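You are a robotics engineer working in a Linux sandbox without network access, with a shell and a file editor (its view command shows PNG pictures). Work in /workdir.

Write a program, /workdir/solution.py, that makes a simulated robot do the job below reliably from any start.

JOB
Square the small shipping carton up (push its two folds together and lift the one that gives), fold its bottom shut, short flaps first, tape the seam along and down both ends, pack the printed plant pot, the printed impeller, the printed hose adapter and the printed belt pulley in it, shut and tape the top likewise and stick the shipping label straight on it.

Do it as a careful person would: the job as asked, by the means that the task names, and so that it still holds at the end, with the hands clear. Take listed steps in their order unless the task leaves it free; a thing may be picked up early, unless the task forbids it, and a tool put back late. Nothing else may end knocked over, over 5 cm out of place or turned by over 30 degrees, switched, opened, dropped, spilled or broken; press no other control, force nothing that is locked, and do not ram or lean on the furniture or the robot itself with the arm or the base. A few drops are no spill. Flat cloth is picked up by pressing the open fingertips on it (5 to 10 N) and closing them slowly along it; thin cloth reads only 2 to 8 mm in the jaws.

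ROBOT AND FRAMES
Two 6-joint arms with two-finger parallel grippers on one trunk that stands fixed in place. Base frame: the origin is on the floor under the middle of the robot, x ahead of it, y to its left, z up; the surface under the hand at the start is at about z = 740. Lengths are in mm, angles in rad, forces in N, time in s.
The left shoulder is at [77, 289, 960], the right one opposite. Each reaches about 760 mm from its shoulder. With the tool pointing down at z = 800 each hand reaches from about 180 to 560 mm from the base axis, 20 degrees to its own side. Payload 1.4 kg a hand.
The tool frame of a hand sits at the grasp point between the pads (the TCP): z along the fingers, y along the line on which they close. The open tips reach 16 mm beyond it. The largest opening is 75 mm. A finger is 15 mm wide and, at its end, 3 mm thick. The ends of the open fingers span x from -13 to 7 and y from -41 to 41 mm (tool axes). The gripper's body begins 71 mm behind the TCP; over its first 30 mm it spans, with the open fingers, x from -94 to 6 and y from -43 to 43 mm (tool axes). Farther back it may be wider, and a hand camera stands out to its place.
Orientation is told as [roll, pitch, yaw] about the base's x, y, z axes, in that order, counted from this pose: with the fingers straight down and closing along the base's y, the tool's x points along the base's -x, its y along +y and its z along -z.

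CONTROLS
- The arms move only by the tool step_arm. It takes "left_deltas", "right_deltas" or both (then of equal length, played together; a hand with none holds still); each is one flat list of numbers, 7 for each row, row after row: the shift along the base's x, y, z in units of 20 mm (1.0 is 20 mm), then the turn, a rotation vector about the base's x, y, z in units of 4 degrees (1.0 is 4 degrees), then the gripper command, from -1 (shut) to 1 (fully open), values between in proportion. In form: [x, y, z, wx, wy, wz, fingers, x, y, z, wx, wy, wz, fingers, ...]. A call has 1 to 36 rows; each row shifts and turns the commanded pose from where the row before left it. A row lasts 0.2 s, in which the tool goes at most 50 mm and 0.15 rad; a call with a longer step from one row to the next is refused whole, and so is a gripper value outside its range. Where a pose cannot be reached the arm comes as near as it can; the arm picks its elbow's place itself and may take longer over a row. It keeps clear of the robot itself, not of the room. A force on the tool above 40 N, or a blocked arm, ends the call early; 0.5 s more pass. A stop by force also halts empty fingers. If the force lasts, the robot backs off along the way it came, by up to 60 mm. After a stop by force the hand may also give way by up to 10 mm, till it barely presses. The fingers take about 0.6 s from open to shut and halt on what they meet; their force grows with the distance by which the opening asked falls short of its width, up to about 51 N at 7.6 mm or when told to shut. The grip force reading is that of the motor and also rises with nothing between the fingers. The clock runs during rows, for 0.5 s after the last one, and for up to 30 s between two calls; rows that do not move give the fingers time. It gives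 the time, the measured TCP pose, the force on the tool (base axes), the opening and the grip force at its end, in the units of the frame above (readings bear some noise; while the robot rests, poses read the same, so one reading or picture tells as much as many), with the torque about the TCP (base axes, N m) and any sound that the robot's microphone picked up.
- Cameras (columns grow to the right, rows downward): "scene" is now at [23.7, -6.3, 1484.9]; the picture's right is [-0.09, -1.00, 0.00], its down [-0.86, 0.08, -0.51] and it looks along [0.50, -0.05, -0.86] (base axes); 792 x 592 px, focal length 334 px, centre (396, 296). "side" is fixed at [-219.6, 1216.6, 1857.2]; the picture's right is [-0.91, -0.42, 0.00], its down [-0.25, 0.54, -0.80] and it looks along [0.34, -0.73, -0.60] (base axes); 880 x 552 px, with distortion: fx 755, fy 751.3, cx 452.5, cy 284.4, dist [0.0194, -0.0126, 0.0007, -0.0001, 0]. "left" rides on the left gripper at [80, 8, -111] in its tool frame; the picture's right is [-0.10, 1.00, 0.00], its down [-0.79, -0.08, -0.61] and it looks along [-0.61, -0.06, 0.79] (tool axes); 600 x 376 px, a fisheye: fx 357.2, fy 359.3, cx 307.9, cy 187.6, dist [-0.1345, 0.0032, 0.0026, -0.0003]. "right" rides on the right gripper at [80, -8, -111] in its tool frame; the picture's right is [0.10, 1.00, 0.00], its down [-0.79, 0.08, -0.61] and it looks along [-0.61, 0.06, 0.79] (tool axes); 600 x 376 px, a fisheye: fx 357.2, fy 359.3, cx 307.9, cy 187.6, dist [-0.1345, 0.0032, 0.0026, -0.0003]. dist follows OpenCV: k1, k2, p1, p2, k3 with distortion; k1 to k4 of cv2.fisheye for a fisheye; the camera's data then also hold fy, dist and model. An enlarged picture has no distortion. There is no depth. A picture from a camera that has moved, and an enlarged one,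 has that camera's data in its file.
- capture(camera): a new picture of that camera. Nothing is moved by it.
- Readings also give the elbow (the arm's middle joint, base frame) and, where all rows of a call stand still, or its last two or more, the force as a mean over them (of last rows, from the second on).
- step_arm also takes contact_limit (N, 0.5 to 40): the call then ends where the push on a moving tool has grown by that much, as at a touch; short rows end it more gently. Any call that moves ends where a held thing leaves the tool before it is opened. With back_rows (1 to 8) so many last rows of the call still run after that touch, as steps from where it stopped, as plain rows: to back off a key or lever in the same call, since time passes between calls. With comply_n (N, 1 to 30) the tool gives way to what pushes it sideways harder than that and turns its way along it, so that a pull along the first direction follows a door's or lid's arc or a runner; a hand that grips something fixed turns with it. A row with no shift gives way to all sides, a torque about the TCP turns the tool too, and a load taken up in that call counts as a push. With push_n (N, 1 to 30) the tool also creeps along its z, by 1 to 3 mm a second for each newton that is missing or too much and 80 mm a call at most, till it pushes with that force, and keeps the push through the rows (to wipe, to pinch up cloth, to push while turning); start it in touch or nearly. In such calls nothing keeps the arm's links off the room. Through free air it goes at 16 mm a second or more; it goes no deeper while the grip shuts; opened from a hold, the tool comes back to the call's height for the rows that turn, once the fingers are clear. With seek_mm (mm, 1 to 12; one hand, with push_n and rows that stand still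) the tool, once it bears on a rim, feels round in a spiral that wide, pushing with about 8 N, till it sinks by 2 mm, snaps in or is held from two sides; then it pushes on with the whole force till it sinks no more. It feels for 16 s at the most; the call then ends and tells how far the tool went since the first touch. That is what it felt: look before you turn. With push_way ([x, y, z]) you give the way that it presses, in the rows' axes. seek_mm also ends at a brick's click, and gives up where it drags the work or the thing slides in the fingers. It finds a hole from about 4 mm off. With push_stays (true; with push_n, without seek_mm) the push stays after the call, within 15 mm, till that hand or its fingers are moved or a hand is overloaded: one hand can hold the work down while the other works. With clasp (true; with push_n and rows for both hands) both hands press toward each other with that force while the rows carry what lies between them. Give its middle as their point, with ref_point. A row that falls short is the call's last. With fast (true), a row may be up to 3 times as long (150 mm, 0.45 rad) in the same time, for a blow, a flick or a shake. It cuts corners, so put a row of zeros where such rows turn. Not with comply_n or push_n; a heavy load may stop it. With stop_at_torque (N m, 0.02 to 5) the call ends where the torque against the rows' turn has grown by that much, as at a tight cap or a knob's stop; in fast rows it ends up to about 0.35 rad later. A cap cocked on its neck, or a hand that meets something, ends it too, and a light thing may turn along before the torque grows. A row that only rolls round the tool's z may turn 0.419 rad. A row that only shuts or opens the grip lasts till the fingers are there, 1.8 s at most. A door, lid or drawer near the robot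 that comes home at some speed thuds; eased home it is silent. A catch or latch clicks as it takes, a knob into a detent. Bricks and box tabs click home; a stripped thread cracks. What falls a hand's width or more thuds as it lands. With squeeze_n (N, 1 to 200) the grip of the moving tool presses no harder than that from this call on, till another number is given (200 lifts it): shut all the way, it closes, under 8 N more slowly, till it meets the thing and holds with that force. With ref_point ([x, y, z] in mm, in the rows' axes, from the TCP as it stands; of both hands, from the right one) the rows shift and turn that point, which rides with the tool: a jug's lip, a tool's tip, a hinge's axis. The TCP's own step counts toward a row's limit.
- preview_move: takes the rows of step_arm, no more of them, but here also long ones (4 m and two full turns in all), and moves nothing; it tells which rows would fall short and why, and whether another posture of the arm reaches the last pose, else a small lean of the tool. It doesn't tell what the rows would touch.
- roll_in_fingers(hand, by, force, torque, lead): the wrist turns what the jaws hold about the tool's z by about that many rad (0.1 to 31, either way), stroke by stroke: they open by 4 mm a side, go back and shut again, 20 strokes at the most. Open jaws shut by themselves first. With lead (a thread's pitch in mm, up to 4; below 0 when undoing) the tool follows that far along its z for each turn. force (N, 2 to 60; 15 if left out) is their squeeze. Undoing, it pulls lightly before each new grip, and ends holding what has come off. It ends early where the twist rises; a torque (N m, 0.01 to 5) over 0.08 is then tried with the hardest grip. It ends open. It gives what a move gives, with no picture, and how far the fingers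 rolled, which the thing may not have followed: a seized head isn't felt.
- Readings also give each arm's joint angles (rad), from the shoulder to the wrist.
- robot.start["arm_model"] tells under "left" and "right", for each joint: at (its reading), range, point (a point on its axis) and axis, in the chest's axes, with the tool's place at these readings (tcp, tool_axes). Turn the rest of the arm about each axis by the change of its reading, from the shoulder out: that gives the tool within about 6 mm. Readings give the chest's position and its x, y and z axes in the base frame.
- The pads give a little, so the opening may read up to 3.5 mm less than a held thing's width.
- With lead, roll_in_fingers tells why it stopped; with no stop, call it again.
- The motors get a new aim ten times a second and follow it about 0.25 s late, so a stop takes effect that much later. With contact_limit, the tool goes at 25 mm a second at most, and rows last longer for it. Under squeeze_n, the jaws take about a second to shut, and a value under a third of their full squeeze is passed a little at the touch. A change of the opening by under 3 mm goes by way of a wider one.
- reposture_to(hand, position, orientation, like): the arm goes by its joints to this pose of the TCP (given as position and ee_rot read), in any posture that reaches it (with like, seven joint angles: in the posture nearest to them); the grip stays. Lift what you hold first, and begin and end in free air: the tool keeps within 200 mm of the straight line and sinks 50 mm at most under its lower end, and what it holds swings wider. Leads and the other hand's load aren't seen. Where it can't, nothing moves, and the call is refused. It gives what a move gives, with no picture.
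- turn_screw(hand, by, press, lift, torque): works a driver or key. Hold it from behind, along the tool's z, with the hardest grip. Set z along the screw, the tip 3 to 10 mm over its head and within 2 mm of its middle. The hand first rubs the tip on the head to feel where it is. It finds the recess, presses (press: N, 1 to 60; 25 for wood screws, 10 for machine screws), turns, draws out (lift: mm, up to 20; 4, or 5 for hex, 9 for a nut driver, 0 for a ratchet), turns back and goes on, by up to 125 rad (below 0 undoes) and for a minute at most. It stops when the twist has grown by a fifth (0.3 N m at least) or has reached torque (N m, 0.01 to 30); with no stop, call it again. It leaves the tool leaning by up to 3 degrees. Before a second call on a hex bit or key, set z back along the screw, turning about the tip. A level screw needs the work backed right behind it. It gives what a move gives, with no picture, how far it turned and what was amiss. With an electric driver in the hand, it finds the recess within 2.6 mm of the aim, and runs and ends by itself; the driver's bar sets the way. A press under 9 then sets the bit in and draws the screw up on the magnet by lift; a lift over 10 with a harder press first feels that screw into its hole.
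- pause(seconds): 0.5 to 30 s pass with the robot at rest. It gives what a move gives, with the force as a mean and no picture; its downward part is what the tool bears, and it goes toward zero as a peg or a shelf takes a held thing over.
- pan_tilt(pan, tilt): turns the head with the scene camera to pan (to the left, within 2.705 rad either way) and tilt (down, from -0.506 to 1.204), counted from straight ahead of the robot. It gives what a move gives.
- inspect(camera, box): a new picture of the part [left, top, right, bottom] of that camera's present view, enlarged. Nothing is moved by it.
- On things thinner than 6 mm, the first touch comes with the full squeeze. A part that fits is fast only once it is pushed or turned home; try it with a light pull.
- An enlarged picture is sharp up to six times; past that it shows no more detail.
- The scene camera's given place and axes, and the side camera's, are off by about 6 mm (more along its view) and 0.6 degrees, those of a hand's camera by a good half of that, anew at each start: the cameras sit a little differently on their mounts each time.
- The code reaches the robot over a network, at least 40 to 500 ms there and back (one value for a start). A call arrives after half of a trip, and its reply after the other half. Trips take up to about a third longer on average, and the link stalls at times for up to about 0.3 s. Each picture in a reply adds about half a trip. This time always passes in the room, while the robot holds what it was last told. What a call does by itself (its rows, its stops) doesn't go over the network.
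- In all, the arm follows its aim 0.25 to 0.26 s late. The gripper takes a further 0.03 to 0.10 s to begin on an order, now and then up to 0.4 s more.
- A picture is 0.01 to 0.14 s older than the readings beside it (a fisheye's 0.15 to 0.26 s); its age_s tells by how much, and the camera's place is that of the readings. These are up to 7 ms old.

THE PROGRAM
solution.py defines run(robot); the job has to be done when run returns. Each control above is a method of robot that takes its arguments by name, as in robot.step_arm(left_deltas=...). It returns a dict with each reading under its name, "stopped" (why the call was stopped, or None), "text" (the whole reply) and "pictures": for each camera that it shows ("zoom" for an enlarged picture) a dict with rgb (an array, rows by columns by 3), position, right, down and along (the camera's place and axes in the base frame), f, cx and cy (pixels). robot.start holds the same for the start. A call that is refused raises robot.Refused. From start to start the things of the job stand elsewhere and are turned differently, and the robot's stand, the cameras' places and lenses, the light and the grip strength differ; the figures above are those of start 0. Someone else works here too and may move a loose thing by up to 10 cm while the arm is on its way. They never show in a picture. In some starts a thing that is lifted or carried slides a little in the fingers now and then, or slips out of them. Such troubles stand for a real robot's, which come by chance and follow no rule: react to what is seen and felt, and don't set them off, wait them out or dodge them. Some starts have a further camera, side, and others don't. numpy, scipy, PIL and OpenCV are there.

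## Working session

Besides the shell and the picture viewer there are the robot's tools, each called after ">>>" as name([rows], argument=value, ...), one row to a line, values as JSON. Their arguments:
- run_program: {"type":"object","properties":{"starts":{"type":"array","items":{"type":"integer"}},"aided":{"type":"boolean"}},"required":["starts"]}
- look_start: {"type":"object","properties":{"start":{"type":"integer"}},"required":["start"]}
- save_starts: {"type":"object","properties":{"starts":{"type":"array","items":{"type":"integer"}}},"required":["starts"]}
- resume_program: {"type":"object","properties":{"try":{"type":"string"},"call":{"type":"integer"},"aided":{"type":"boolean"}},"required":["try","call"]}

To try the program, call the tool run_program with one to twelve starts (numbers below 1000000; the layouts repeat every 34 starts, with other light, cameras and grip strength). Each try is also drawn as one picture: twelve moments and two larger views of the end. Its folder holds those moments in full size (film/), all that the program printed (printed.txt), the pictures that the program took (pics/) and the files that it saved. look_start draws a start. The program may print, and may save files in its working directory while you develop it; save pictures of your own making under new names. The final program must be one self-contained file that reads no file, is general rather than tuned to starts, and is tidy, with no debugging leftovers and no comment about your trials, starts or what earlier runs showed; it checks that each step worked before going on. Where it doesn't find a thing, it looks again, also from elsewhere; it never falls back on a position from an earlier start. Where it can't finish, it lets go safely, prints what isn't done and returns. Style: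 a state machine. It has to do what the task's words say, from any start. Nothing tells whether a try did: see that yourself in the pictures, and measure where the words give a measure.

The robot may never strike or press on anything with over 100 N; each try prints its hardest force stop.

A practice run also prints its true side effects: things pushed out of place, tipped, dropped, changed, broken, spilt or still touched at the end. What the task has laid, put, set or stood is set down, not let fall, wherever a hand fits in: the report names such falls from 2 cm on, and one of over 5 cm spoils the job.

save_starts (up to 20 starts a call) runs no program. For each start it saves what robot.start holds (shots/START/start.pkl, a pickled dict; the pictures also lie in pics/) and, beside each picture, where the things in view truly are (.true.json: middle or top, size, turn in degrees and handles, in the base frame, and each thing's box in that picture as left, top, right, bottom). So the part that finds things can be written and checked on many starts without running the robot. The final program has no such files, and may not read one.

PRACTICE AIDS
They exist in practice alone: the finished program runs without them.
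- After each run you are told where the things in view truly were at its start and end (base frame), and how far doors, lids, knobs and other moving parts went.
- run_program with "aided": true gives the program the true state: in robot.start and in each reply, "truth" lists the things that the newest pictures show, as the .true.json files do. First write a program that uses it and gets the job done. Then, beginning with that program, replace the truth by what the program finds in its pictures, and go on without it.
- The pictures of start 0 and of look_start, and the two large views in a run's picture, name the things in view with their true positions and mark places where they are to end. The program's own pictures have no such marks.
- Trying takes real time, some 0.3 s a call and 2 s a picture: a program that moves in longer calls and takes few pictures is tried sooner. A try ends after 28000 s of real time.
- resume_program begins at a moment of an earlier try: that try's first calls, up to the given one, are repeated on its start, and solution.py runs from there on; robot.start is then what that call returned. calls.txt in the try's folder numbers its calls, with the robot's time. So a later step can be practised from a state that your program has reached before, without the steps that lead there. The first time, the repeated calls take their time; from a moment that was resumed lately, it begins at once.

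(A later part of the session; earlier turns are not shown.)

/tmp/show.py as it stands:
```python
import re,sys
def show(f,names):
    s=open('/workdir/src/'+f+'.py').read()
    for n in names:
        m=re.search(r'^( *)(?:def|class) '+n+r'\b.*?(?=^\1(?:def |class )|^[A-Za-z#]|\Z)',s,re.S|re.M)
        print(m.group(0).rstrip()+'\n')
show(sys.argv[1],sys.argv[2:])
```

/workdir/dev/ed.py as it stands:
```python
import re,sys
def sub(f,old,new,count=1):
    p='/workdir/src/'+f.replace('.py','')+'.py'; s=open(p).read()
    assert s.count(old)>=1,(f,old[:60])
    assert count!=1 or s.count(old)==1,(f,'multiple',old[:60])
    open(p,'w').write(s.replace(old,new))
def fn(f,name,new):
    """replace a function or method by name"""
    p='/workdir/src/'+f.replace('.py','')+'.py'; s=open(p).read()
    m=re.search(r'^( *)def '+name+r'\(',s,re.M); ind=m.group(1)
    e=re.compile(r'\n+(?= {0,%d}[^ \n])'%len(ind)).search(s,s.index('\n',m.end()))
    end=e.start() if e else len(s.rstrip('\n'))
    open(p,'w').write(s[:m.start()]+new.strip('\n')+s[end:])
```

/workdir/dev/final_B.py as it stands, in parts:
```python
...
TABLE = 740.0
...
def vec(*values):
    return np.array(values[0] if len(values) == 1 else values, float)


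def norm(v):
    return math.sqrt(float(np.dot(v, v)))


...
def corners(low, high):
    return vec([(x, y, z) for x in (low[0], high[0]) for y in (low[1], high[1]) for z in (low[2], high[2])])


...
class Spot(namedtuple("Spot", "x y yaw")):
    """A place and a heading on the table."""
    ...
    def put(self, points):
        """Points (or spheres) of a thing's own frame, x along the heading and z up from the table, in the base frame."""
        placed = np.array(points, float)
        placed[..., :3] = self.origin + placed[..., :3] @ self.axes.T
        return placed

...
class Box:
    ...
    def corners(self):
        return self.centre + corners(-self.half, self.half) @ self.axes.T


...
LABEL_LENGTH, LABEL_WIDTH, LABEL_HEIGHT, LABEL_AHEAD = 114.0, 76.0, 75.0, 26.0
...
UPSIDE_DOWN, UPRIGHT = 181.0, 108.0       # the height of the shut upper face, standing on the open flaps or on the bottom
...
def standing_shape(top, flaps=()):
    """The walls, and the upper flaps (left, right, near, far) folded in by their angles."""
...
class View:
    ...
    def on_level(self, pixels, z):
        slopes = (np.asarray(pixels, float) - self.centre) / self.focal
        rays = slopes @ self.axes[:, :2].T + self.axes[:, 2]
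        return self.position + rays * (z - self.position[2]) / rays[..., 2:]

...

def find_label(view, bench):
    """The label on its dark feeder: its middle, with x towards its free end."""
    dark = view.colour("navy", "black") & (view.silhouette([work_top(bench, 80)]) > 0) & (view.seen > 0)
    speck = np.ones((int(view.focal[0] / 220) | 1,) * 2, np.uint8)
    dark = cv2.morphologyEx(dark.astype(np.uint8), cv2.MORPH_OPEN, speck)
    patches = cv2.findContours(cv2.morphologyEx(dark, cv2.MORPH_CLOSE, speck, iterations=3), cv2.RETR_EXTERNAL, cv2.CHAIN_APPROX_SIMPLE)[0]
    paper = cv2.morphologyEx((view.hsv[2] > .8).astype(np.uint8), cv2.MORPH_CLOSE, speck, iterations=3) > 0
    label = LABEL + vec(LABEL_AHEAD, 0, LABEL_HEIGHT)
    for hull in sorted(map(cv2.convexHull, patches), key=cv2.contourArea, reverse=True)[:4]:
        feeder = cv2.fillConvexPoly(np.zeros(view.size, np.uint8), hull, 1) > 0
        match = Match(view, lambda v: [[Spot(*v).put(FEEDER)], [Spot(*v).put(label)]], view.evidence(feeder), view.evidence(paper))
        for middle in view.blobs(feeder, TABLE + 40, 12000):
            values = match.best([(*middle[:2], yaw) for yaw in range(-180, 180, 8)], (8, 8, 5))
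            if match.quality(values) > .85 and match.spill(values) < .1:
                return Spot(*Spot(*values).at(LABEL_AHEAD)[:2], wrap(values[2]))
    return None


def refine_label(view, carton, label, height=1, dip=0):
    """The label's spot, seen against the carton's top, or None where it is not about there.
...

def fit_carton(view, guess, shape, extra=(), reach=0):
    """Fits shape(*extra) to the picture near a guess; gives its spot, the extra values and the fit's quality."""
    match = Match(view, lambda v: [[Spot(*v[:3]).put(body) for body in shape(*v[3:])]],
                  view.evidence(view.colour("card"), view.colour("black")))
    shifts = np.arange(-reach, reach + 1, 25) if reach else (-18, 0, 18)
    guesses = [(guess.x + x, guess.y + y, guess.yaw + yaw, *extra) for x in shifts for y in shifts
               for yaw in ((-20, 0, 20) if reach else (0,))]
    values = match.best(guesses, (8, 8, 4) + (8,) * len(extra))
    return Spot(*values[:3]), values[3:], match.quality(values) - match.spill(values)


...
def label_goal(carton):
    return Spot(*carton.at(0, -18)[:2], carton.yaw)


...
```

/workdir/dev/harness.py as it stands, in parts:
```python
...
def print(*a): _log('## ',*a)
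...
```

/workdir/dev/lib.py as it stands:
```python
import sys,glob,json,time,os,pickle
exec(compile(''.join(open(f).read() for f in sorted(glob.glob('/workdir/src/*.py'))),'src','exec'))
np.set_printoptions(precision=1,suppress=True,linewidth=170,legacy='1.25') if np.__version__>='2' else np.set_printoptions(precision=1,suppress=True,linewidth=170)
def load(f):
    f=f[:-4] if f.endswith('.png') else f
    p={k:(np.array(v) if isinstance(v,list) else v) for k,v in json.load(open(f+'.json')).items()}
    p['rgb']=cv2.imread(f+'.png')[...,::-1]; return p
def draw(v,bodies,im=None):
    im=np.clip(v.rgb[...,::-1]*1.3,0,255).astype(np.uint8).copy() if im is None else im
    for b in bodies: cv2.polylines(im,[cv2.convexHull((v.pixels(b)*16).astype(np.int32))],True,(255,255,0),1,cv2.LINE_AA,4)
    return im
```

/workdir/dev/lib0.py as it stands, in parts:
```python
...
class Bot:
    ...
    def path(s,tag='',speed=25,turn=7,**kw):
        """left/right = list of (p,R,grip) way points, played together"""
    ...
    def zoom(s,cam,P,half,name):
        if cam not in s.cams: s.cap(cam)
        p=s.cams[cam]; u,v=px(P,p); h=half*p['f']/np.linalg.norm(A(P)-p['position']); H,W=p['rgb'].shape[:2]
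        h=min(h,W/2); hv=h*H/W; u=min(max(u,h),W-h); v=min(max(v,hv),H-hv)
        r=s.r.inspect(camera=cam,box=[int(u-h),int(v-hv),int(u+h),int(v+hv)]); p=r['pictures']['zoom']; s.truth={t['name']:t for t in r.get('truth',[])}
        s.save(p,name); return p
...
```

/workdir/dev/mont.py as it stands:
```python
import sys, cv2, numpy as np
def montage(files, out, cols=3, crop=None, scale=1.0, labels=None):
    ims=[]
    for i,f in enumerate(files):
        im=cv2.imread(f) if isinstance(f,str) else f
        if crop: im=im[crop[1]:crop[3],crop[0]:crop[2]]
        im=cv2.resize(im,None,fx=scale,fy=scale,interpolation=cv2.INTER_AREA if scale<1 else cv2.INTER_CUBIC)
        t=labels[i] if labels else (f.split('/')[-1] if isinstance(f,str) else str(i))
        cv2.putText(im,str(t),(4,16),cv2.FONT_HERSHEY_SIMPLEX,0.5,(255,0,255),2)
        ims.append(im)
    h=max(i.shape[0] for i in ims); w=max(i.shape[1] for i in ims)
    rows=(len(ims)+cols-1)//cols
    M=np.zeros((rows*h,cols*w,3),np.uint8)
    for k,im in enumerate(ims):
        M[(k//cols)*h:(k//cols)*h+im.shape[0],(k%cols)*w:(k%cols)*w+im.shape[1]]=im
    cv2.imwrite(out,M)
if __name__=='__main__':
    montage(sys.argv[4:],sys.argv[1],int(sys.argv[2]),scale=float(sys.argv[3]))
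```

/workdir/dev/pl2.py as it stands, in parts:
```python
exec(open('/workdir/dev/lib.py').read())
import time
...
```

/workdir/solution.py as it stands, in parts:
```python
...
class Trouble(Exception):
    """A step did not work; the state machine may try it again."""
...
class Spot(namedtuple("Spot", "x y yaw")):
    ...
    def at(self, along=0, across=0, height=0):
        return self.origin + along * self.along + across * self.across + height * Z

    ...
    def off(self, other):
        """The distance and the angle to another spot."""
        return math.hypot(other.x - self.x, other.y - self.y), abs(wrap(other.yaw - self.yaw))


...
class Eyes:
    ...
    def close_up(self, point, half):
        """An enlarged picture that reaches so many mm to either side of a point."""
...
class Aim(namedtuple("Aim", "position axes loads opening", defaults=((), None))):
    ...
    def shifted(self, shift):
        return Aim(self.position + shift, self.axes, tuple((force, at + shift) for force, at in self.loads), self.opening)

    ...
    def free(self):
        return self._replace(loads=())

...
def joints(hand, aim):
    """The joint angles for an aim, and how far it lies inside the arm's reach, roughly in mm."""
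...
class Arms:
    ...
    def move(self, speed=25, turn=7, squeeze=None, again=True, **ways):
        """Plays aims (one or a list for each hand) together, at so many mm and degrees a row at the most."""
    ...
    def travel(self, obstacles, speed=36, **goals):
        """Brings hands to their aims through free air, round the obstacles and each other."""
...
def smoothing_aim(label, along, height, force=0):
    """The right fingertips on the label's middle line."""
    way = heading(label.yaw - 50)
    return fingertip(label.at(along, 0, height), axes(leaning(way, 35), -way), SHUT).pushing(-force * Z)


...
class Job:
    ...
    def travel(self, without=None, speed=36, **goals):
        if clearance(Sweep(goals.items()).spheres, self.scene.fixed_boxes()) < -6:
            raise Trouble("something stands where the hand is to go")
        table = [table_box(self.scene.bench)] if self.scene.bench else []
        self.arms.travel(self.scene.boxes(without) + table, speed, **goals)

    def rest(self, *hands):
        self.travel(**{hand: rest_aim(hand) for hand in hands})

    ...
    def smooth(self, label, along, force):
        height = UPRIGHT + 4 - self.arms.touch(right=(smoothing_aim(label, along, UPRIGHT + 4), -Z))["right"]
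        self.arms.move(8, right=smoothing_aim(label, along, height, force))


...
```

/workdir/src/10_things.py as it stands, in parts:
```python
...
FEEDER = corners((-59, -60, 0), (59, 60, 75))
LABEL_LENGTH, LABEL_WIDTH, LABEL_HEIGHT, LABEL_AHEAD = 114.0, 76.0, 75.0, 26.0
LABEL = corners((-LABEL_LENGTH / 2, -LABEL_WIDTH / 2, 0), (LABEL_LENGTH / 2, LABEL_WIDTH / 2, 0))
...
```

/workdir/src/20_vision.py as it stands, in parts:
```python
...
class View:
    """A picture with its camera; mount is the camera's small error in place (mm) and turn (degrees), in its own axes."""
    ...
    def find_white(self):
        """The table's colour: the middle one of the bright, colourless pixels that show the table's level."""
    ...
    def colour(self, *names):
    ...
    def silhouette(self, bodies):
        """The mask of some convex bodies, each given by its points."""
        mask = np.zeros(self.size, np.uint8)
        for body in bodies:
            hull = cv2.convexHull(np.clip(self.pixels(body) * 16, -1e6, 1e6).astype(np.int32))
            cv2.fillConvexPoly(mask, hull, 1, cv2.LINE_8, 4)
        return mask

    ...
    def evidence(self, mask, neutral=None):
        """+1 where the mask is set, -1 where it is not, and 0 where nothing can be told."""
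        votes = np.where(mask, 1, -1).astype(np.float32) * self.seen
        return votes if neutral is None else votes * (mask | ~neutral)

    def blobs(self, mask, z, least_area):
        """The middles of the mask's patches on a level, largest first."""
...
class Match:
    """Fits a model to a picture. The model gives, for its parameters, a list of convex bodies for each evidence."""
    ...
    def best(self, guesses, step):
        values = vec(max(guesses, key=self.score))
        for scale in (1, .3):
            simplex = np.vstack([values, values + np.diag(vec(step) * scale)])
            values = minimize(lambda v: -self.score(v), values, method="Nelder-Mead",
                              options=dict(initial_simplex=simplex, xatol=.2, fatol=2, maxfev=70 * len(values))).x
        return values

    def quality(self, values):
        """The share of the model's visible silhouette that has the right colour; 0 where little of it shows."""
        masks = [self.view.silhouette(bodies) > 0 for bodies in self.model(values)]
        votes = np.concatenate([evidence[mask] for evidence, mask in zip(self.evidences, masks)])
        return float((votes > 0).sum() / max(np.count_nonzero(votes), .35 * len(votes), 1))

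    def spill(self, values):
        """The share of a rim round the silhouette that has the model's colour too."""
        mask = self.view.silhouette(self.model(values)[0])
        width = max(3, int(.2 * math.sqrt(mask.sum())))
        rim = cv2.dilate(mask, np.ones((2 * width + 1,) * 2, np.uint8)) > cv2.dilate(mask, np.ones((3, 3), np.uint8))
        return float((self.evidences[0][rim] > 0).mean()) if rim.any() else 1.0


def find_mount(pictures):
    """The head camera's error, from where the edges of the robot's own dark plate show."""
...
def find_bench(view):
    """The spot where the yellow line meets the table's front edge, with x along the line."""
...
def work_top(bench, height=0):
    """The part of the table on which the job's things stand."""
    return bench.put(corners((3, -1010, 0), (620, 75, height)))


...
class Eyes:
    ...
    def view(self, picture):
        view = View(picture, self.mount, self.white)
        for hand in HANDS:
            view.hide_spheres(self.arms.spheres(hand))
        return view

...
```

View /workdir/view/a.png

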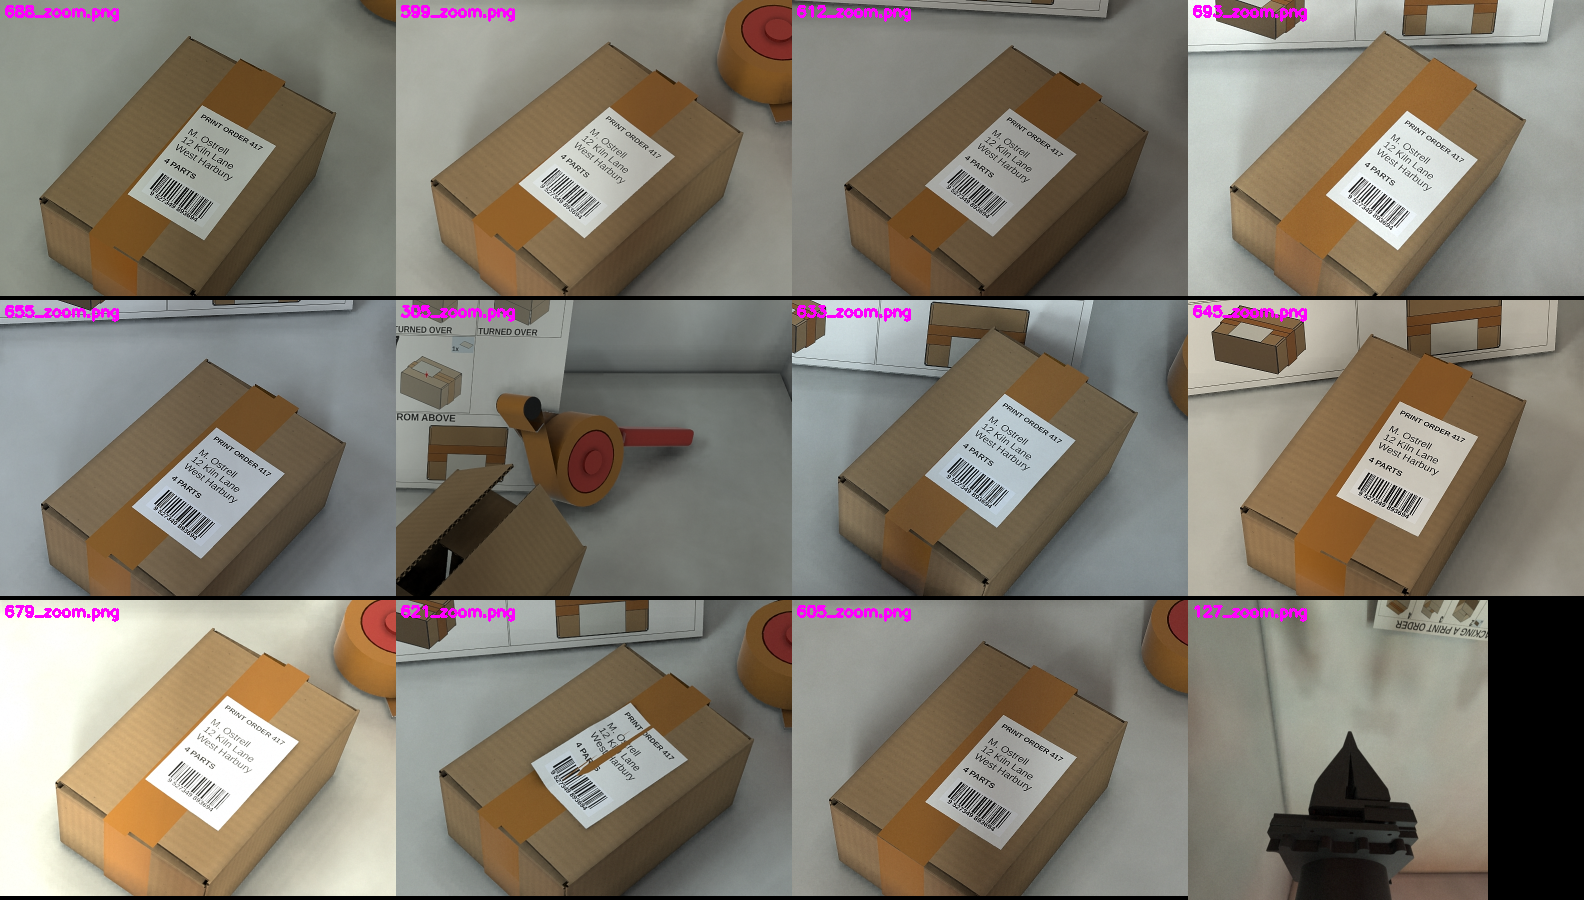

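View /workdir/runs/133_start129/film.png

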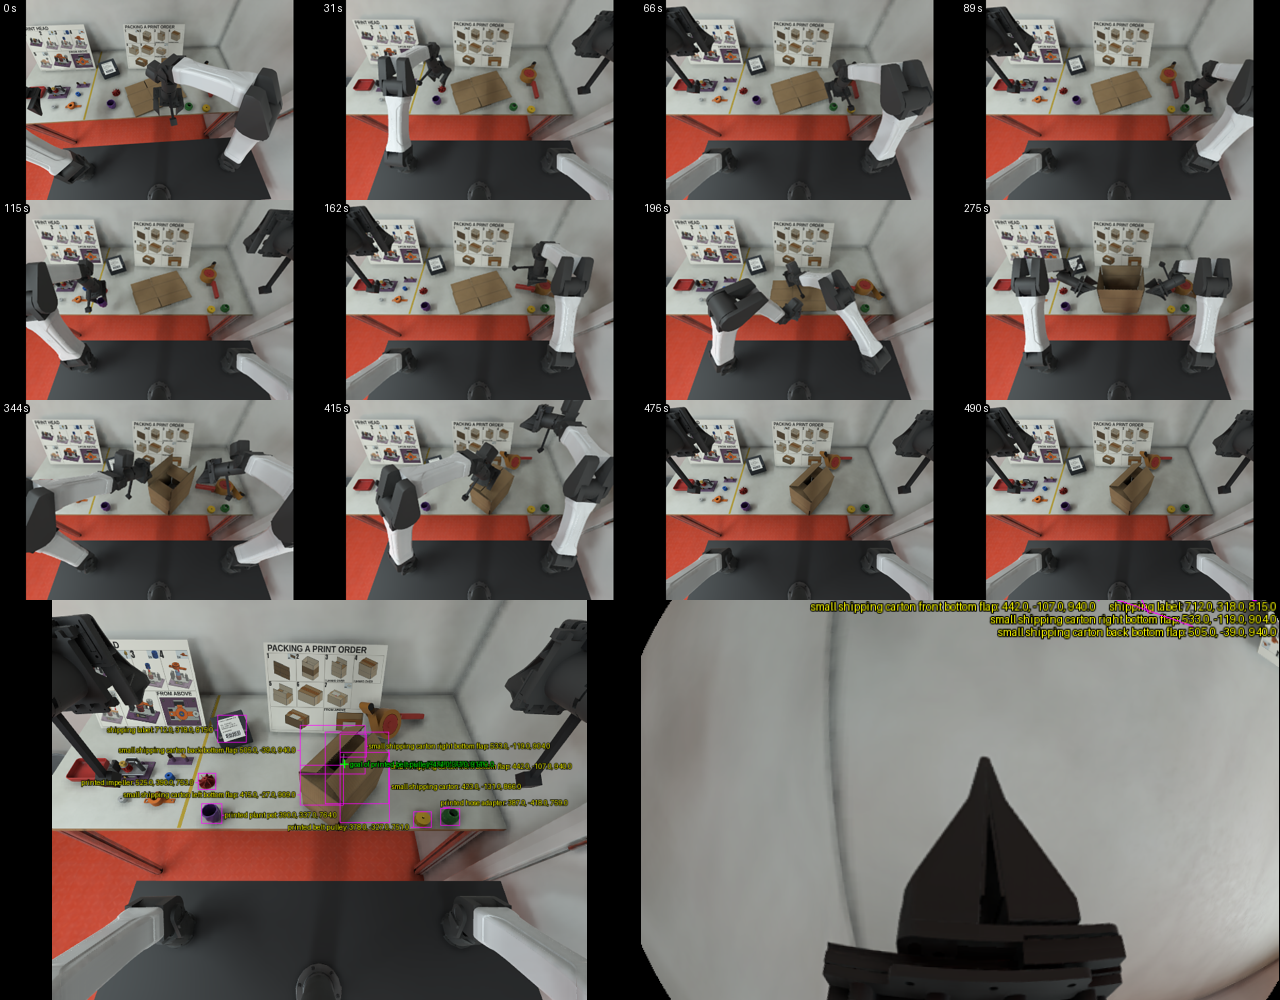

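```bash
cd /workdir; python3 /tmp/show.py 60_job look_for_label search fetch_label stick_label smooth_label; tail -62 runs/133_start133/calls.txt | awk '{printf "%s:%s:%s ", $1,$2,substr($4,1,4)}'; ls runs/133_start135/pics | grep png | head -30 | tr '\n' ' '; python3 dev/mont.py view/a.png 3 .66 $(ls runs/133_start133/pics/*zoom.png | tail -8) runs/133_start133/film/11*.png
```

```text
    def look_for_label(self):
        bench = self.scene.bench
        label = find_label(self.eyes.close_up(bench.at(270, 150, 60), 330), bench) \
            or self.search("label", lambda view: find_label(view, bench))
        self.scene.feeder = Spot(*label.at(-LABEL_AHEAD)[:2], label.yaw)
        return label

    def search(self, what, finder):
        """Looks for a thing from straight ahead, then with the head turned, then from the resting hands."""
        found = finder(self.eyes.overview())
        for pan in () if found else (-.45, .45, 0):
            view = self.eyes.view(self.eyes.picture(pan, 1.05))
            found = found or finder(view)
        for hand in HANDS:
            if not found and not self.arms.burden[hand] and self.arms.pose(hand).position[2] > 1150:
                found = finder(self.eyes.from_hand(hand))
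        if not found:
            raise Trouble(f"the {what} was not found")
        return found

    def fetch_label(self):
        """Feels for the feeder's top, pinches the label's free end, but not the plate under it, and peels it off."""
        arms, label = self.arms, self.look_for_label()
        skew, tilt = best_label_grip(label, self.scene.boxes("feeder"))
        over = feeder_aim(label, skew, tilt)
        self.travel(left=over.shifted(20 * Z))
        height = LABEL_HEIGHT + 14 - arms.touch(50, left=(over, -Z))["left"]
        arms.move(12, left=[over, over.shifted(55 * label.along)])
        self.empty_force = arms.grip_force("left")
        grip = self.pinch_label(label_aim(label, height, skew, tilt, 19))
        arms.move(6, left=[grip.shifted(back * label.along + up * Z) for back, up in ((18, 8), (60, 32), (85, 85))])
        self.skew, self.retry, arms.burden["left"] = skew, "stick_label", label_burden(skew)
        arms.move(12, left=grip.shifted(85 * label.along + 130 * Z))
        return "stick_label"

    def stick_label(self):
        """Checks how the label hangs, lays it on the carton, and presses it on from its far end as the left hand lets go."""
        if self.skew is None:
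            return "fetch_label"
        arms, carton, skew = self.arms, self.look_at_shut_carton(), self.skew

        def holding(spot, height, back=0, tilt=35):
            return label_aim(Spot(*spot.at(back)[:2], spot.yaw), UPRIGHT + height, skew, tilt)

        shown = Spot(*self.eyes.camera.on_level(self.eyes.camera.pixels(carton.at(0, 0, UPRIGHT)), TABLE + UPRIGHT + 65)[:2], carton.yaw)
        self.travel(speed=22, left=holding(shown, 85, 0, 5))
        self.check_carton(standing_shape(UPRIGHT))
        seen = refine_label(self.eyes.close_up(carton.at(0, 0, UPRIGHT), 170), carton, shown, 86, 5)
        if not seen:
            raise Trouble("the label is not in the hand")
        goal = label_goal(carton)
        askew = wrap(seen.yaw - shown.yaw)
        held = Spot(*(goal.origin + shown.origin - seen.origin)[:2], goal.yaw).turned(np.clip(askew, -1.5, 1.5) - askew, goal.origin)
        arms.move(10, 4, left=[holding(held, 110, 0, 20), holding(held, 100)])
        arms.move(5, left=holding(held, 19))
        self.skew, arms.burden["left"], self.retry = None, None, "smooth_label"
        label = self.look_at_label() or goal
        with suppress(Trouble):
            self.travel(right=smoothing_aim(label, -38, UPRIGHT + 40))
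            self.smooth(label, -38, 8)
        arms.fingers("left", 8)
        arms.move(4, left=[holding(held, *stage) for stage in ((21, 12), (33, 22, 40), (48, 32, 45), (68, 42, 50), (103, 50, 55))])
        self.rest("left")
        arms.move(10, right=[arms.aim["right"].free(), arms.aim["right"].free().shifted(35 * Z)])
        return "smooth_label"

    def smooth_label(self):
        arms = self.arms
        self.rest("right")
        self.look_at_carton(lambda: standing_shape(UPRIGHT), least=.6)
        label = self.look_at_label()
        if not label:
            raise Trouble("the label is not on the carton")
        self.travel(right=smoothing_aim(label, 0, UPRIGHT + 35))
        for along in (0, 38):
            arms.move(10, right=smoothing_aim(label, along, UPRIGHT + 30))
            self.smooth(label, along, 7)
            arms.move(10, right=[arms.aim["right"].free(), arms.aim["right"].free().shifted(35 * Z)])
        self.rest("right")
        label = self.look_at_label()
        if not label:
            raise Trouble("the label did not stay on the carton")
        if label.off(self.scene.carton)[1] < 8:
            self.finished("stick the label on")
        return "done"

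510:1071.5:step 511:1072.5:step 512:1075.3:step 513:1080.7:step 514:1082.3:step 515:1083.7:step 516:1086.3:step 517:1087.8:step 518:1089.4:step 519:1093.0:step 520:1093.2:capt 521:1093.5:insp 522:1094.0:insp 523:1098.5:step 524:1100.7:step 525:1101.7:step 526:1103.8:step 527:1105.1:step 528:1106.0:step 529:1107.6:step 530:1108.7:step 531:1109.7:step 532:1110.5:step 533:1111.7:step 534:1116.8:step 535:1118.2:step 536:1118.3:insp 537:1123.1:step 538:1123.2:insp 539:1123.5:insp 540:1126.2:step 541:1130.3:step 542:1130.4:insp 543:1134.0:step 544:1137.0:step 545:1138.1:step 546:1139.1:step 547:1140.8:step 548:1141.8:step 549:1148.2:step 550:1152.7:step 551:1155.1:step 552:1158.5:step 553:1158.7:insp 554:1159.1:insp 555:1162.9:step 556:1163.7:step 557:1166.2:step 558:1167.2:step 559:1168.2:step 560:1169.0:step 561:1170.6:step 562:1172.8:step 563:1174.2:step 564:1176.9:step 565:1177.9:step 566:1178.9:step 567:1179.7:step 568:1181.2:step 569:1183.4:step 570:1187.0:step 571:1187.2:insp 000_left.png 000_right.png 000_scene.png 000_side.png 003_scene.png 005_scene.png 006_scene.png 007_zoom.png 008_zoom.png 009_scene.png 011_scene.png 013_scene.png 015_scene.png 017_zoom.png 019_zoom.png 030_scene.png 032_scene.png 033_scene.png 034_zoom.png 035_zoom.png 036_scene.png 038_scene.png 040_scene.png 042_scene.png 044_zoom.png 046_zoom.png 057_scene.png 059_scene.png 060_scene.png 061_zoom.png 
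```

View /workdir/view/a.png

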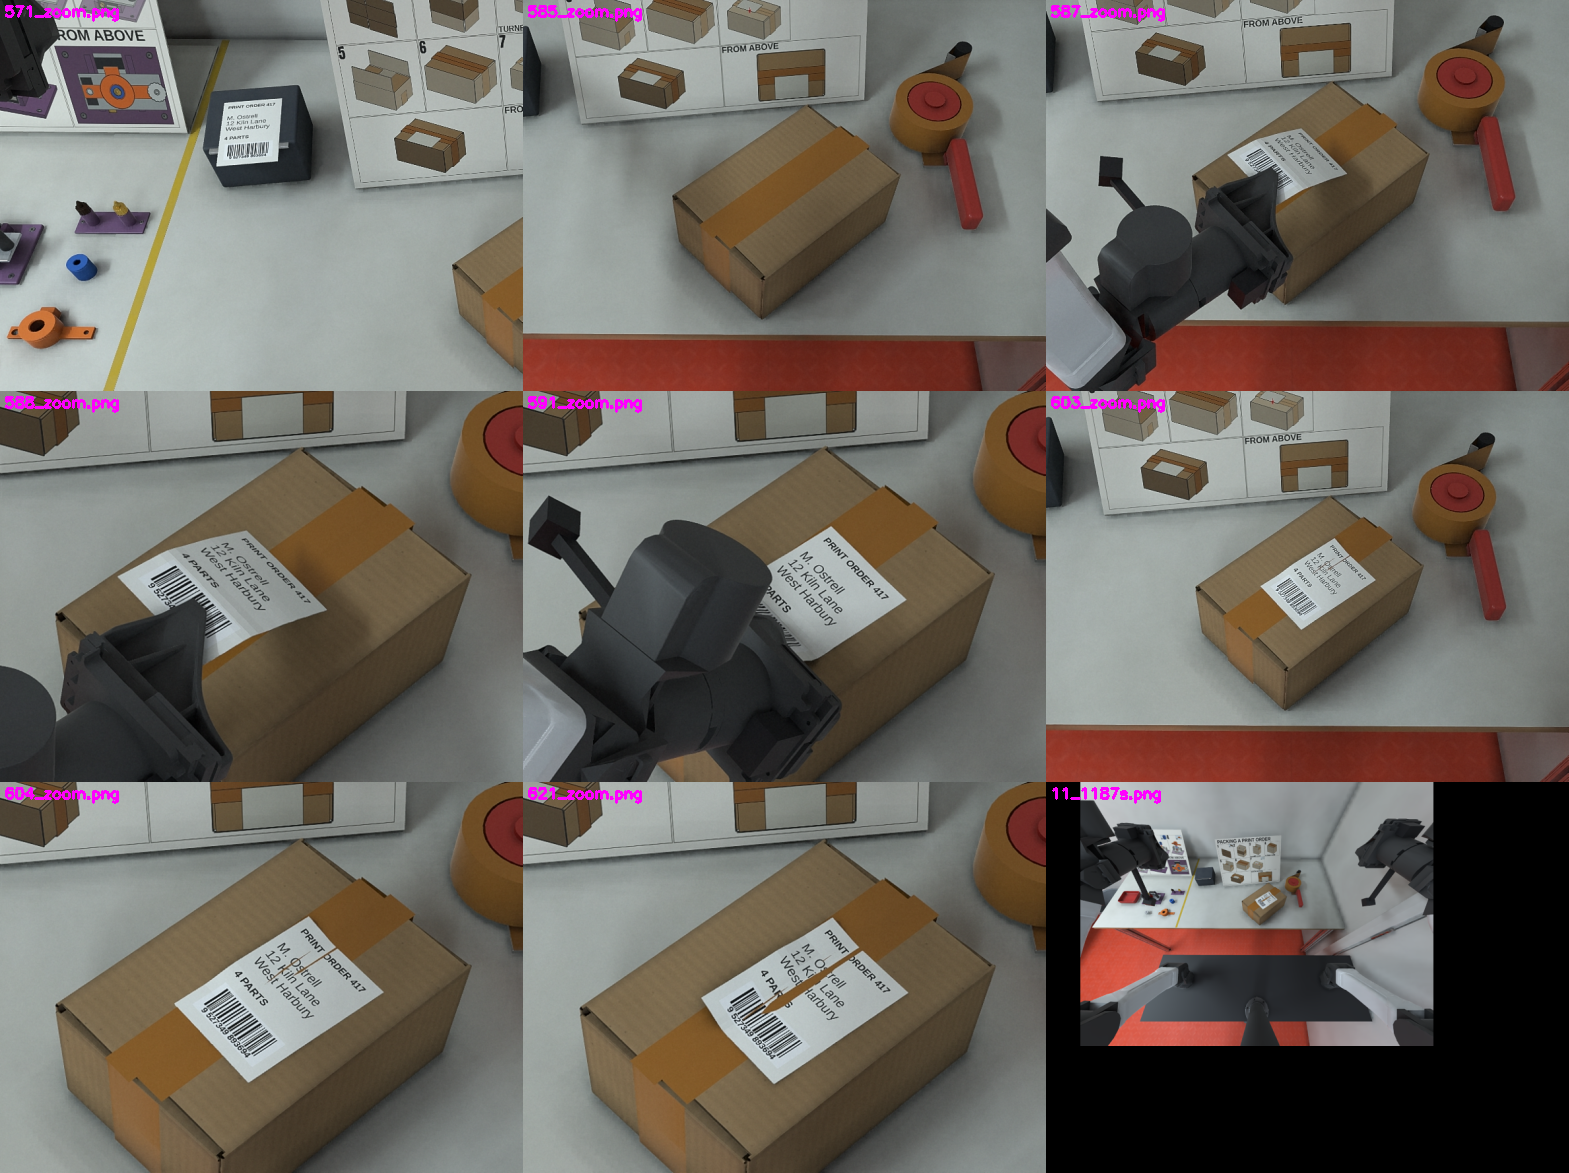

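```bash
cd /workdir; python3 /tmp/show.py 60_job look_at_label smooth; python3 /tmp/show.py 40_poses smoothing_aim label_goal; cat > /tmp/t2.py <<'EOF'
exec(open('/workdir/dev/lib.py').read())
d='runs/133_start135/pics/'
ps=[load(d+'003_scene'),load(d+'005_scene')]
mount=find_mount(ps); white=View(ps[-1],mount).find_white()
v=View(ps[-1],mount,white); bench=find_bench(v); print(mount,white,bench)
import inspect
def fl(view,bench):
    dark = view.colour("navy", "black") & (view.silhouette([work_top(bench, 80)]) > 0) & (view.seen > 0)
    speck = np.ones((int(view.focal[0] / 220) | 1,) * 2, np.uint8)
    dark = cv2.morphologyEx(dark.astype(np.uint8), cv2.MORPH_OPEN, speck)
    patches = cv2.findContours(cv2.morphologyEx(dark, cv2.MORPH_CLOSE, speck, iterations=3), cv2.RETR_EXTERNAL, cv2.CHAIN_APPROX_SIMPLE)[0]
    paper = cv2.morphologyEx((view.hsv[2] > .8).astype(np.uint8), cv2.MORPH_CLOSE, speck, iterations=3) > 0
    label = LABEL + vec(LABEL_AHEAD, 0, LABEL_HEIGHT)
    im=view.rgb[...,::-1].astype(np.uint8).copy(); m=im.copy(); m[dark>0]=(0,0,255); m[paper]=(0,255,0)
    for hull in sorted(map(cv2.convexHull, patches), key=cv2.contourArea, reverse=True)[:4]:
        feeder = cv2.fillConvexPoly(np.zeros(view.size, np.uint8), hull, 1) > 0
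        match = Match(view, lambda v: [[Spot(*v).put(FEEDER)], [Spot(*v).put(label)]], view.evidence(feeder), view.evidence(paper))
        for middle in view.blobs(feeder, TABLE + 40, 12000):
            values = match.best([(*middle[:2], yaw) for yaw in range(-180, 180, 8)], (8, 8, 5))
            print(values,match.quality(values),match.spill(values))
            im=draw(view,[Spot(*values).put(FEEDER),Spot(*values).put(label)],im)
    return np.hstack([im,m])
z=View(load(d+'008_zoom'),mount,white)
cv2.imwrite('view/a.png',fl(z,bench))
EOF
python3 /tmp/t2.py; grep -n "def colour" -B2 -A22 src/20_vision.py; grep -n '"navy"\|"paper"\|"black"' src/10_things.py src/20_vision.py | head -5
```

```text
    def look_at_label(self):
        carton = self.scene.carton
        return refine_label(self.eyes.close_up(carton.at(0, 0, UPRIGHT), 170), carton, label_goal(carton))

    def smooth(self, label, along, force):
        height = UPRIGHT + 4 - self.arms.touch(right=(smoothing_aim(label, along, UPRIGHT + 4), -Z))["right"]
        self.arms.move(8, right=smoothing_aim(label, along, height, force))

def smoothing_aim(label, along, height, force=0):
    """The right fingertips on the label's middle line."""
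    way = heading(label.yaw - 50)
    return fingertip(label.at(along, 0, height), axes(leaning(way, 35), -way), SHUT).pushing(-force * Z)

def label_goal(carton):
    return Spot(*carton.at(0, -18)[:2], carton.yaw)

[ 2.8 -4.4 -1.4 -0.   0.1 -0.1] [147.1 145.8 125.7] Spot(x=252.31728699622585, y=441.9779804277796, yaw=0.186044536412993)
[573.8 335.3 -53.4] 0.7063146842657867 0.0065286394459673925
49-        return np.median(plain[plain.sum(1) > .6 * np.percentile(plain.sum(1), 85)], 0)
50-
51:    def colour(self, *names):
52-        if self.hsv is None:
53-            white = self.find_white() if self.white is None else self.white
54-            self.hsv = cv2.split(cv2.cvtColor(cv2.GaussianBlur(self.rgb, (0, 0), .7) / white, cv2.COLOR_RGB2HSV))
55-        hue, saturation, value = self.hsv
56-        mask = np.zeros(self.size, bool)
57-        for h0, h1, s0, s1, v0, v1 in (COLOURS[name] for name in names):
58-            mask |= ((hue - h0) % 360 <= (h1 - h0 if h1 > h0 else h1 + 360 - h0)) & (saturation >= s0) & (saturation <= s1) \
59-                & (value >= v0) & (value <= v1)
60-        return mask
61-
62-    def silhouette(self, bodies):
63-        """The mask of some convex bodies, each given by its points."""
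64-        mask = np.zeros(self.size, np.uint8)
65-        for body in bodies:
66-            hull = cv2.convexHull(np.clip(self.pixels(body) * 16, -1e6, 1e6).astype(np.int32))
67-            cv2.fillConvexPoly(mask, hull, 1, cv2.LINE_8, 4)
68-        return mask
69-
70-    def hide(self, bodies):
71-        self.seen[self.silhouette(bodies) > 0] = 0
72-
73-    def hide_spheres(self, spheres, grown=10):
src/20_vision.py:7:           "black": (0, 360, 0, 1, 0, .22), "slate": (0, 360, 0, .3, 0, .55),
src/20_vision.py:8:           "grey": (0, 360, 0, .14, .42, 2), "paper": (0, 360, 0, .17, .6, 2),
src/20_vision.py:9:           "tan": (18, 52, .1, 1, .1, 1.8), "navy": (195, 255, .1, .55, .08, .8), "vivid": (0, 360, .28, 1, 0, 2)}
src/20_vision.py:185:    roll = view.evidence(view.colour("orange", "red") & inside, view.colour("black"))
src/20_vision.py:186:    handle, roller = view.evidence(view.colour("red") & inside), view.evidence(view.colour("black", "tan"))
```

View /workdir/view/a.png

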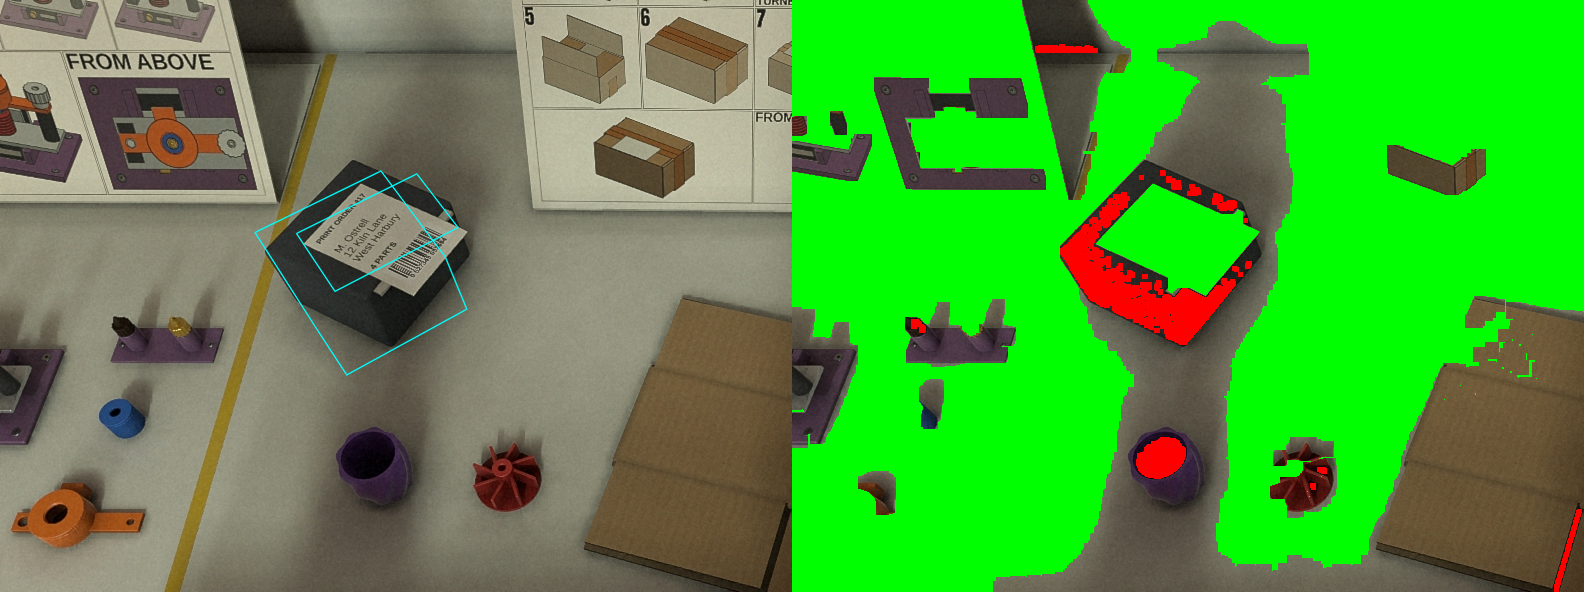

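```bash
cd /workdir; cat > /tmp/e.py <<'EOF'
import sys; sys.path.insert(0,'/workdir/dev')
from ed import *
V='20_vision'
sub(V,'''def find_label(view, bench):
    """The label on its dark feeder: its middle, with x towards its free end."""
    dark = view.colour("navy", "black") & (view.silhouette([work_top(bench, 80)]) > 0) & (view.seen > 0)
''','''def find_label(view, bench):
    """The label on its dark feeder: its middle, with x towards its free end. In some light the feeder shows paler."""
    return next(filter(None, (fit_label(view, bench, palest) for palest in (0, .3, .38, .46))), None)


def fit_label(view, bench, palest):
    dark = view.colour("navy", "black") | view.colour("slate") & (view.hsv[2] < palest)
    dark &= (view.silhouette([work_top(bench, 80)]) > 0) & (view.seen > 0)
''')
sub(V,'''def fit_carton(view, guess''','''def lifted_corners(view, label):
    """The corners (along, across) of a label on the carton that do not show where they would if they lay flat."""
    outline = vec(LABEL_LENGTH, LABEL_WIDTH) / 2
    region = view.silhouette([label.put(corners((*(-12 - outline), UPRIGHT), (*(12 + outline), UPRIGHT + 20)))]) > 0
    paper = cv2.morphologyEx((view.colour("paper") & region & (view.seen > 0)).astype(np.uint8), cv2.MORPH_OPEN, np.ones((3, 3)))
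    points = np.array([view.on_level(pixel, TABLE + UPRIGHT + 1) for pixel in cv2.convexHull(cv2.findNonZero(paper))[:, 0]])
    points = (points - label.origin) @ np.column_stack([label.along, label.across])
    signs = [vec(along, across) for along in (-1, 1) for across in (-1, 1)]
    errors = [norm(points[np.argmax(points @ sign)] - sign * outline) for sign in signs]
    return [sign * (outline - 12) for sign, error in zip(signs, errors) if error > 4.5], errors


def fit_carton(view, guess''')
EOF
cp -r src dev/src_B; python3 /tmp/e.py; cat > /tmp/t3.py <<'EOF'
exec(open('/workdir/dev/lib.py').read())
import re
for d in sorted(glob.glob('runs/13[13]_start*')):
    ps=[load(d+'/pics/003_scene'),load(d+'/pics/005_scene')]
    mount=find_mount(ps); white=View(ps[-1],mount).find_white()
    v=View(ps[-1],mount,white); bench=find_bench(v)
    t=time.time(); lab=find_label(View(load(d+'/pics/008_zoom'),mount,white),bench)
    print(d[-3:],lab and np.round(lab,1),end=' ')
    if 'The job is done' not in open(d+'/printed.txt').read(): print(); continue
    zs=sorted(glob.glob(d+'/pics/*zoom.png'))
    z=View(load(zs[-1]),mount,white)
    c=z.on_level(vec(z.size[1]/2,z.size[0]/2),TABLE+UPRIGHT)
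    zc=View(load(zs[-3]),mount,white)
    carton,_,q=fit_carton(zc,Spot(c[0],c[1],140),lambda: standing_shape(UPRIGHT))
    label=refine_label(z,carton,label_goal(carton))
    print('q%.2f'%q, label and np.round(lifted_corners(z,label)[1],1), flush=True)
EOF
timeout 170 python3 /tmp/t3.py
```

```text
112 [612.8 324.2 -99.5] q0.77 [1.3 0.7 1.  0.9]
113 [ 541.   256.9 -135.8] q0.75 [1.4 1.3 1.3 1.4]
114 [ 598.2  331.3 -136.4] q0.75 [0.9 0.6 0.4 0.9]
115 [ 580.9  214.7 -112.5] 
116 [ 544.5  311.8 -163.3] q0.76 [1.3 2.1 0.7 1.2]
117 [ 591.8  307.6 -136.1] q0.72 [1.3 1.4 1.2 1.7]
118 [ 571.8  330.3 -127.2] q0.72 [1.1 1.  1.1 1.6]
119 [ 598.6  307.3 -160.6] q0.76 [0.7 0.1 1.  0.9]
120 [ 592.4  308.2 -136.6] q0.74 [1.2 1.  0.9 0.9]
121 [ 573.7  344.5 -162.5] q0.76 [1.3 1.6 1.1 1.6]
122 [ 600.5  237.9 -128. ] q0.75 [1.8 2.5 1.2 1.5]
123 [ 541.5  257.9 -135.2] q0.77 [1.4 1.4 1.3 1.5]
Traceback (most recent call last):
  File "/tmp/t3.py", line 4, in <module>
    ps=[load(d+'/pics/003_scene'),load(d+'/pics/005_scene')]
        ~~~~^^^^^^^^^^^^^^^^^^^^^
  File "<string>", line 6, in load
FileNotFoundError: [Errno 2] No such file or directory: 'runs/133_start124/pics/003_scene.json'
```

```bash
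cd /workdir; sed -i "s#runs/13\[13\]_start\*#runs/133_start*#; s#ps=\[load(d+'/pics/003_scene'),load(d+'/pics/005_scene')\]#sc=sorted(glob.glob(d+'/pics/*_scene.png')); ps=[load(sc[1]),load(sc[2])]#; s#load(d+'/pics/008_zoom')#load(sorted(glob.glob(d+'/pics/*zoom.png'))[1])#" /tmp/t3.py; timeout 170 python3 /tmp/t3.py
```

```text
124 [713.  261.2 -99.7] q0.77 [1.6 2.2 0.9 1.3]
125 [ 641.8  358.  -135.9] q0.73 [0.9 0.6 0.9 1. ]
126 [ 665.   306.1 -104.8] q0.77 [1.6 1.7 1.1 1.4]
127 [ 535.2  196.7 -166.7] q0.73 [1.  2.2 0.7 1.2]
128 [ 662.9  249.4 -130.3] q0.78 [0.9 1.5 1.2 1. ]
129 [ 710.7  318.4 -156. ] 
130 [543.5 267.7 -99.6] q0.73 [1.6 2.1 1.  1.1]
131 [ 598.9  268.9 -118.9] q0.73 [1.1 1.4 1.2 1.4]
132 [ 593.8  308.2 -136.1] q0.72 [1.2 1.1 1.  1. ]
133 [ 713.9  371.6 -171.7] q0.71 [1.6 1.4 0.2 6.2]
134 [ 641.1  307.3 -136. ] q0.76 [1.4 1.4 1.2 1.4]
135 [ 581.5  305.8 -118.6] 
```

```bash
cd /workdir; cat > /tmp/e.py <<'EOF'
import sys; sys.path.insert(0,'/workdir/dev')
from ed import *
V='20_vision'; F='60_job'
sub(V,'''    """The corners (along, across) of a label on the carton that do not show where they would if they lay flat."""''',
'''    """Places (along, across) just inside those corners of a label on the carton that do not show where they would if they lay flat."""''')
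sub(V,'''    errors = [norm(points[np.argmax(points @ sign)] - sign * outline) for sign in signs]
    return [sign * (outline - 12) for sign, error in zip(signs, errors) if error > 4.5], errors
''','''    return [sign * (outline - 12) for sign in signs if norm(points[np.argmax(points @ sign)] - sign * outline) > 4.5]
''')
sub(F,'''    def look_at_label(self):
        carton = self.scene.carton
        return refine_label(self.eyes.close_up(carton.at(0, 0, UPRIGHT), 170), carton, label_goal(carton))
''','''    def label_view(self):
        return self.eyes.close_up(self.scene.carton.at(0, 0, UPRIGHT), 170)

    def look_at_label(self, view=None):
        return refine_label(view or self.label_view(), self.scene.carton, label_goal(self.scene.carton))
''')
sub(F,'''refine_label(self.eyes.close_up(carton.at(0, 0, UPRIGHT), 170), carton, shown, 86, 5)''','''refine_label(self.label_view(), carton, shown, 86, 5)''')
sub(F,'''    def smooth_label(self):
        arms = self.arms
''','''    def press_label(self, label, places):
        arms, lines = self.arms, [(Spot(*label.at(0, across)[:2], label.yaw), along) for along, across in places]
        self.travel(right=smoothing_aim(*lines[0], UPRIGHT + 35))
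        for line, along in lines:
            arms.move(10, right=smoothing_aim(line, along, UPRIGHT + 30))
            self.smooth(line, along, 7)
            arms.move(10, right=[arms.aim["right"].free(), arms.aim["right"].free().shifted(35 * Z)])
        self.rest("right")

    def smooth_label(self):
        """Presses the label on along its middle line, and then at any corner that stands up."""
''')
sub(F,'''        self.travel(right=smoothing_aim(label, 0, UPRIGHT + 35))
        for along in (0, 38):
            arms.move(10, right=smoothing_aim(label, along, UPRIGHT + 30))
            self.smooth(label, along, 7)
            arms.move(10, right=[arms.aim["right"].free(), arms.aim["right"].free().shifted(35 * Z)])
        self.rest("right")
        label = self.look_at_label()
        if not label:
            raise Trouble("the label did not stay on the carton")
        if label.off(self.scene.carton)[1] < 8:
''','''        places = [(0, 0), (38, 0)]
        for _ in range(3):
            self.press_label(label, places)
            view = self.label_view()
            label = self.look_at_label(view)
            if not label:
                raise Trouble("the label did not stay on the carton")
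            places = lifted_corners(view, label)
            if not places:
                break
        if not places and label.off(self.scene.carton)[1] < 8:
''')
EOF
python3 /tmp/e.py; ./mk final; awk 'length>140' solution.py; python3 /tmp/show.py 60_job press_label smooth_label; grep -n "__len__\|__bool__" solution.py; sed -i "s#np.round(lifted_corners(z,label)\[1\],1)#lifted_corners(z,label)#; s#runs/133_start\*#runs/133_start13[345]#" /tmp/t3.py; python3 /tmp/t3.py; cat > /tmp/t4.py <<'EOF'
exec(open('/workdir/dev/lib.py').read())
for c in [Spot(495,-44,132),Spot(400,-107,139),Spot(459,-71,148)]:
    l=label_goal(c)
    for al in (-38,38):
        for ac in (-23,23):
            a=smoothing_aim(Spot(*l.at(0,ac)[:2],l.yaw),al,UPRIGHT+30); print(round(joints('right',a)[1],2),end=' ')
    print()
EOF
python3 /tmp/t4.py; cp solution.py dev/final_C.py
```

```text
18:07:11
    def press_label(self, label, places):
        arms, lines = self.arms, [(Spot(*label.at(0, across)[:2], label.yaw), along) for along, across in places]
        self.travel(right=smoothing_aim(*lines[0], UPRIGHT + 35))
        for line, along in lines:
            arms.move(10, right=smoothing_aim(line, along, UPRIGHT + 30))
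            self.smooth(line, along, 7)
            arms.move(10, right=[arms.aim["right"].free(), arms.aim["right"].free().shifted(35 * Z)])
        self.rest("right")

    def smooth_label(self):
        """Presses the label on along its middle line, and then at any corner that stands up."""
        self.rest("right")
        self.look_at_carton(lambda: standing_shape(UPRIGHT), least=.6)
        label = self.look_at_label()
        if not label:
            raise Trouble("the label is not on the carton")
        places = [(0, 0), (38, 0)]
        for _ in range(3):
            self.press_label(label, places)
            view = self.label_view()
            label = self.look_at_label(view)
            if not label:
                raise Trouble("the label did not stay on the carton")
            places = lifted_corners(view, label)
            if not places:
                break
        if not places and label.off(self.scene.carton)[1] < 8:
            self.finished("stick the label on")
        return "done"

133 [ 713.9  371.6 -171.7] q0.71 [array([45., 26.])]
134 [ 641.1  307.3 -136. ] q0.76 []
135 [ 581.5  305.8 -118.6] 
84.65 46.96 114.98 74.7 
140.53 128.88 175.69 169.15 
76.84 48.26 128.26 96.3 
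```

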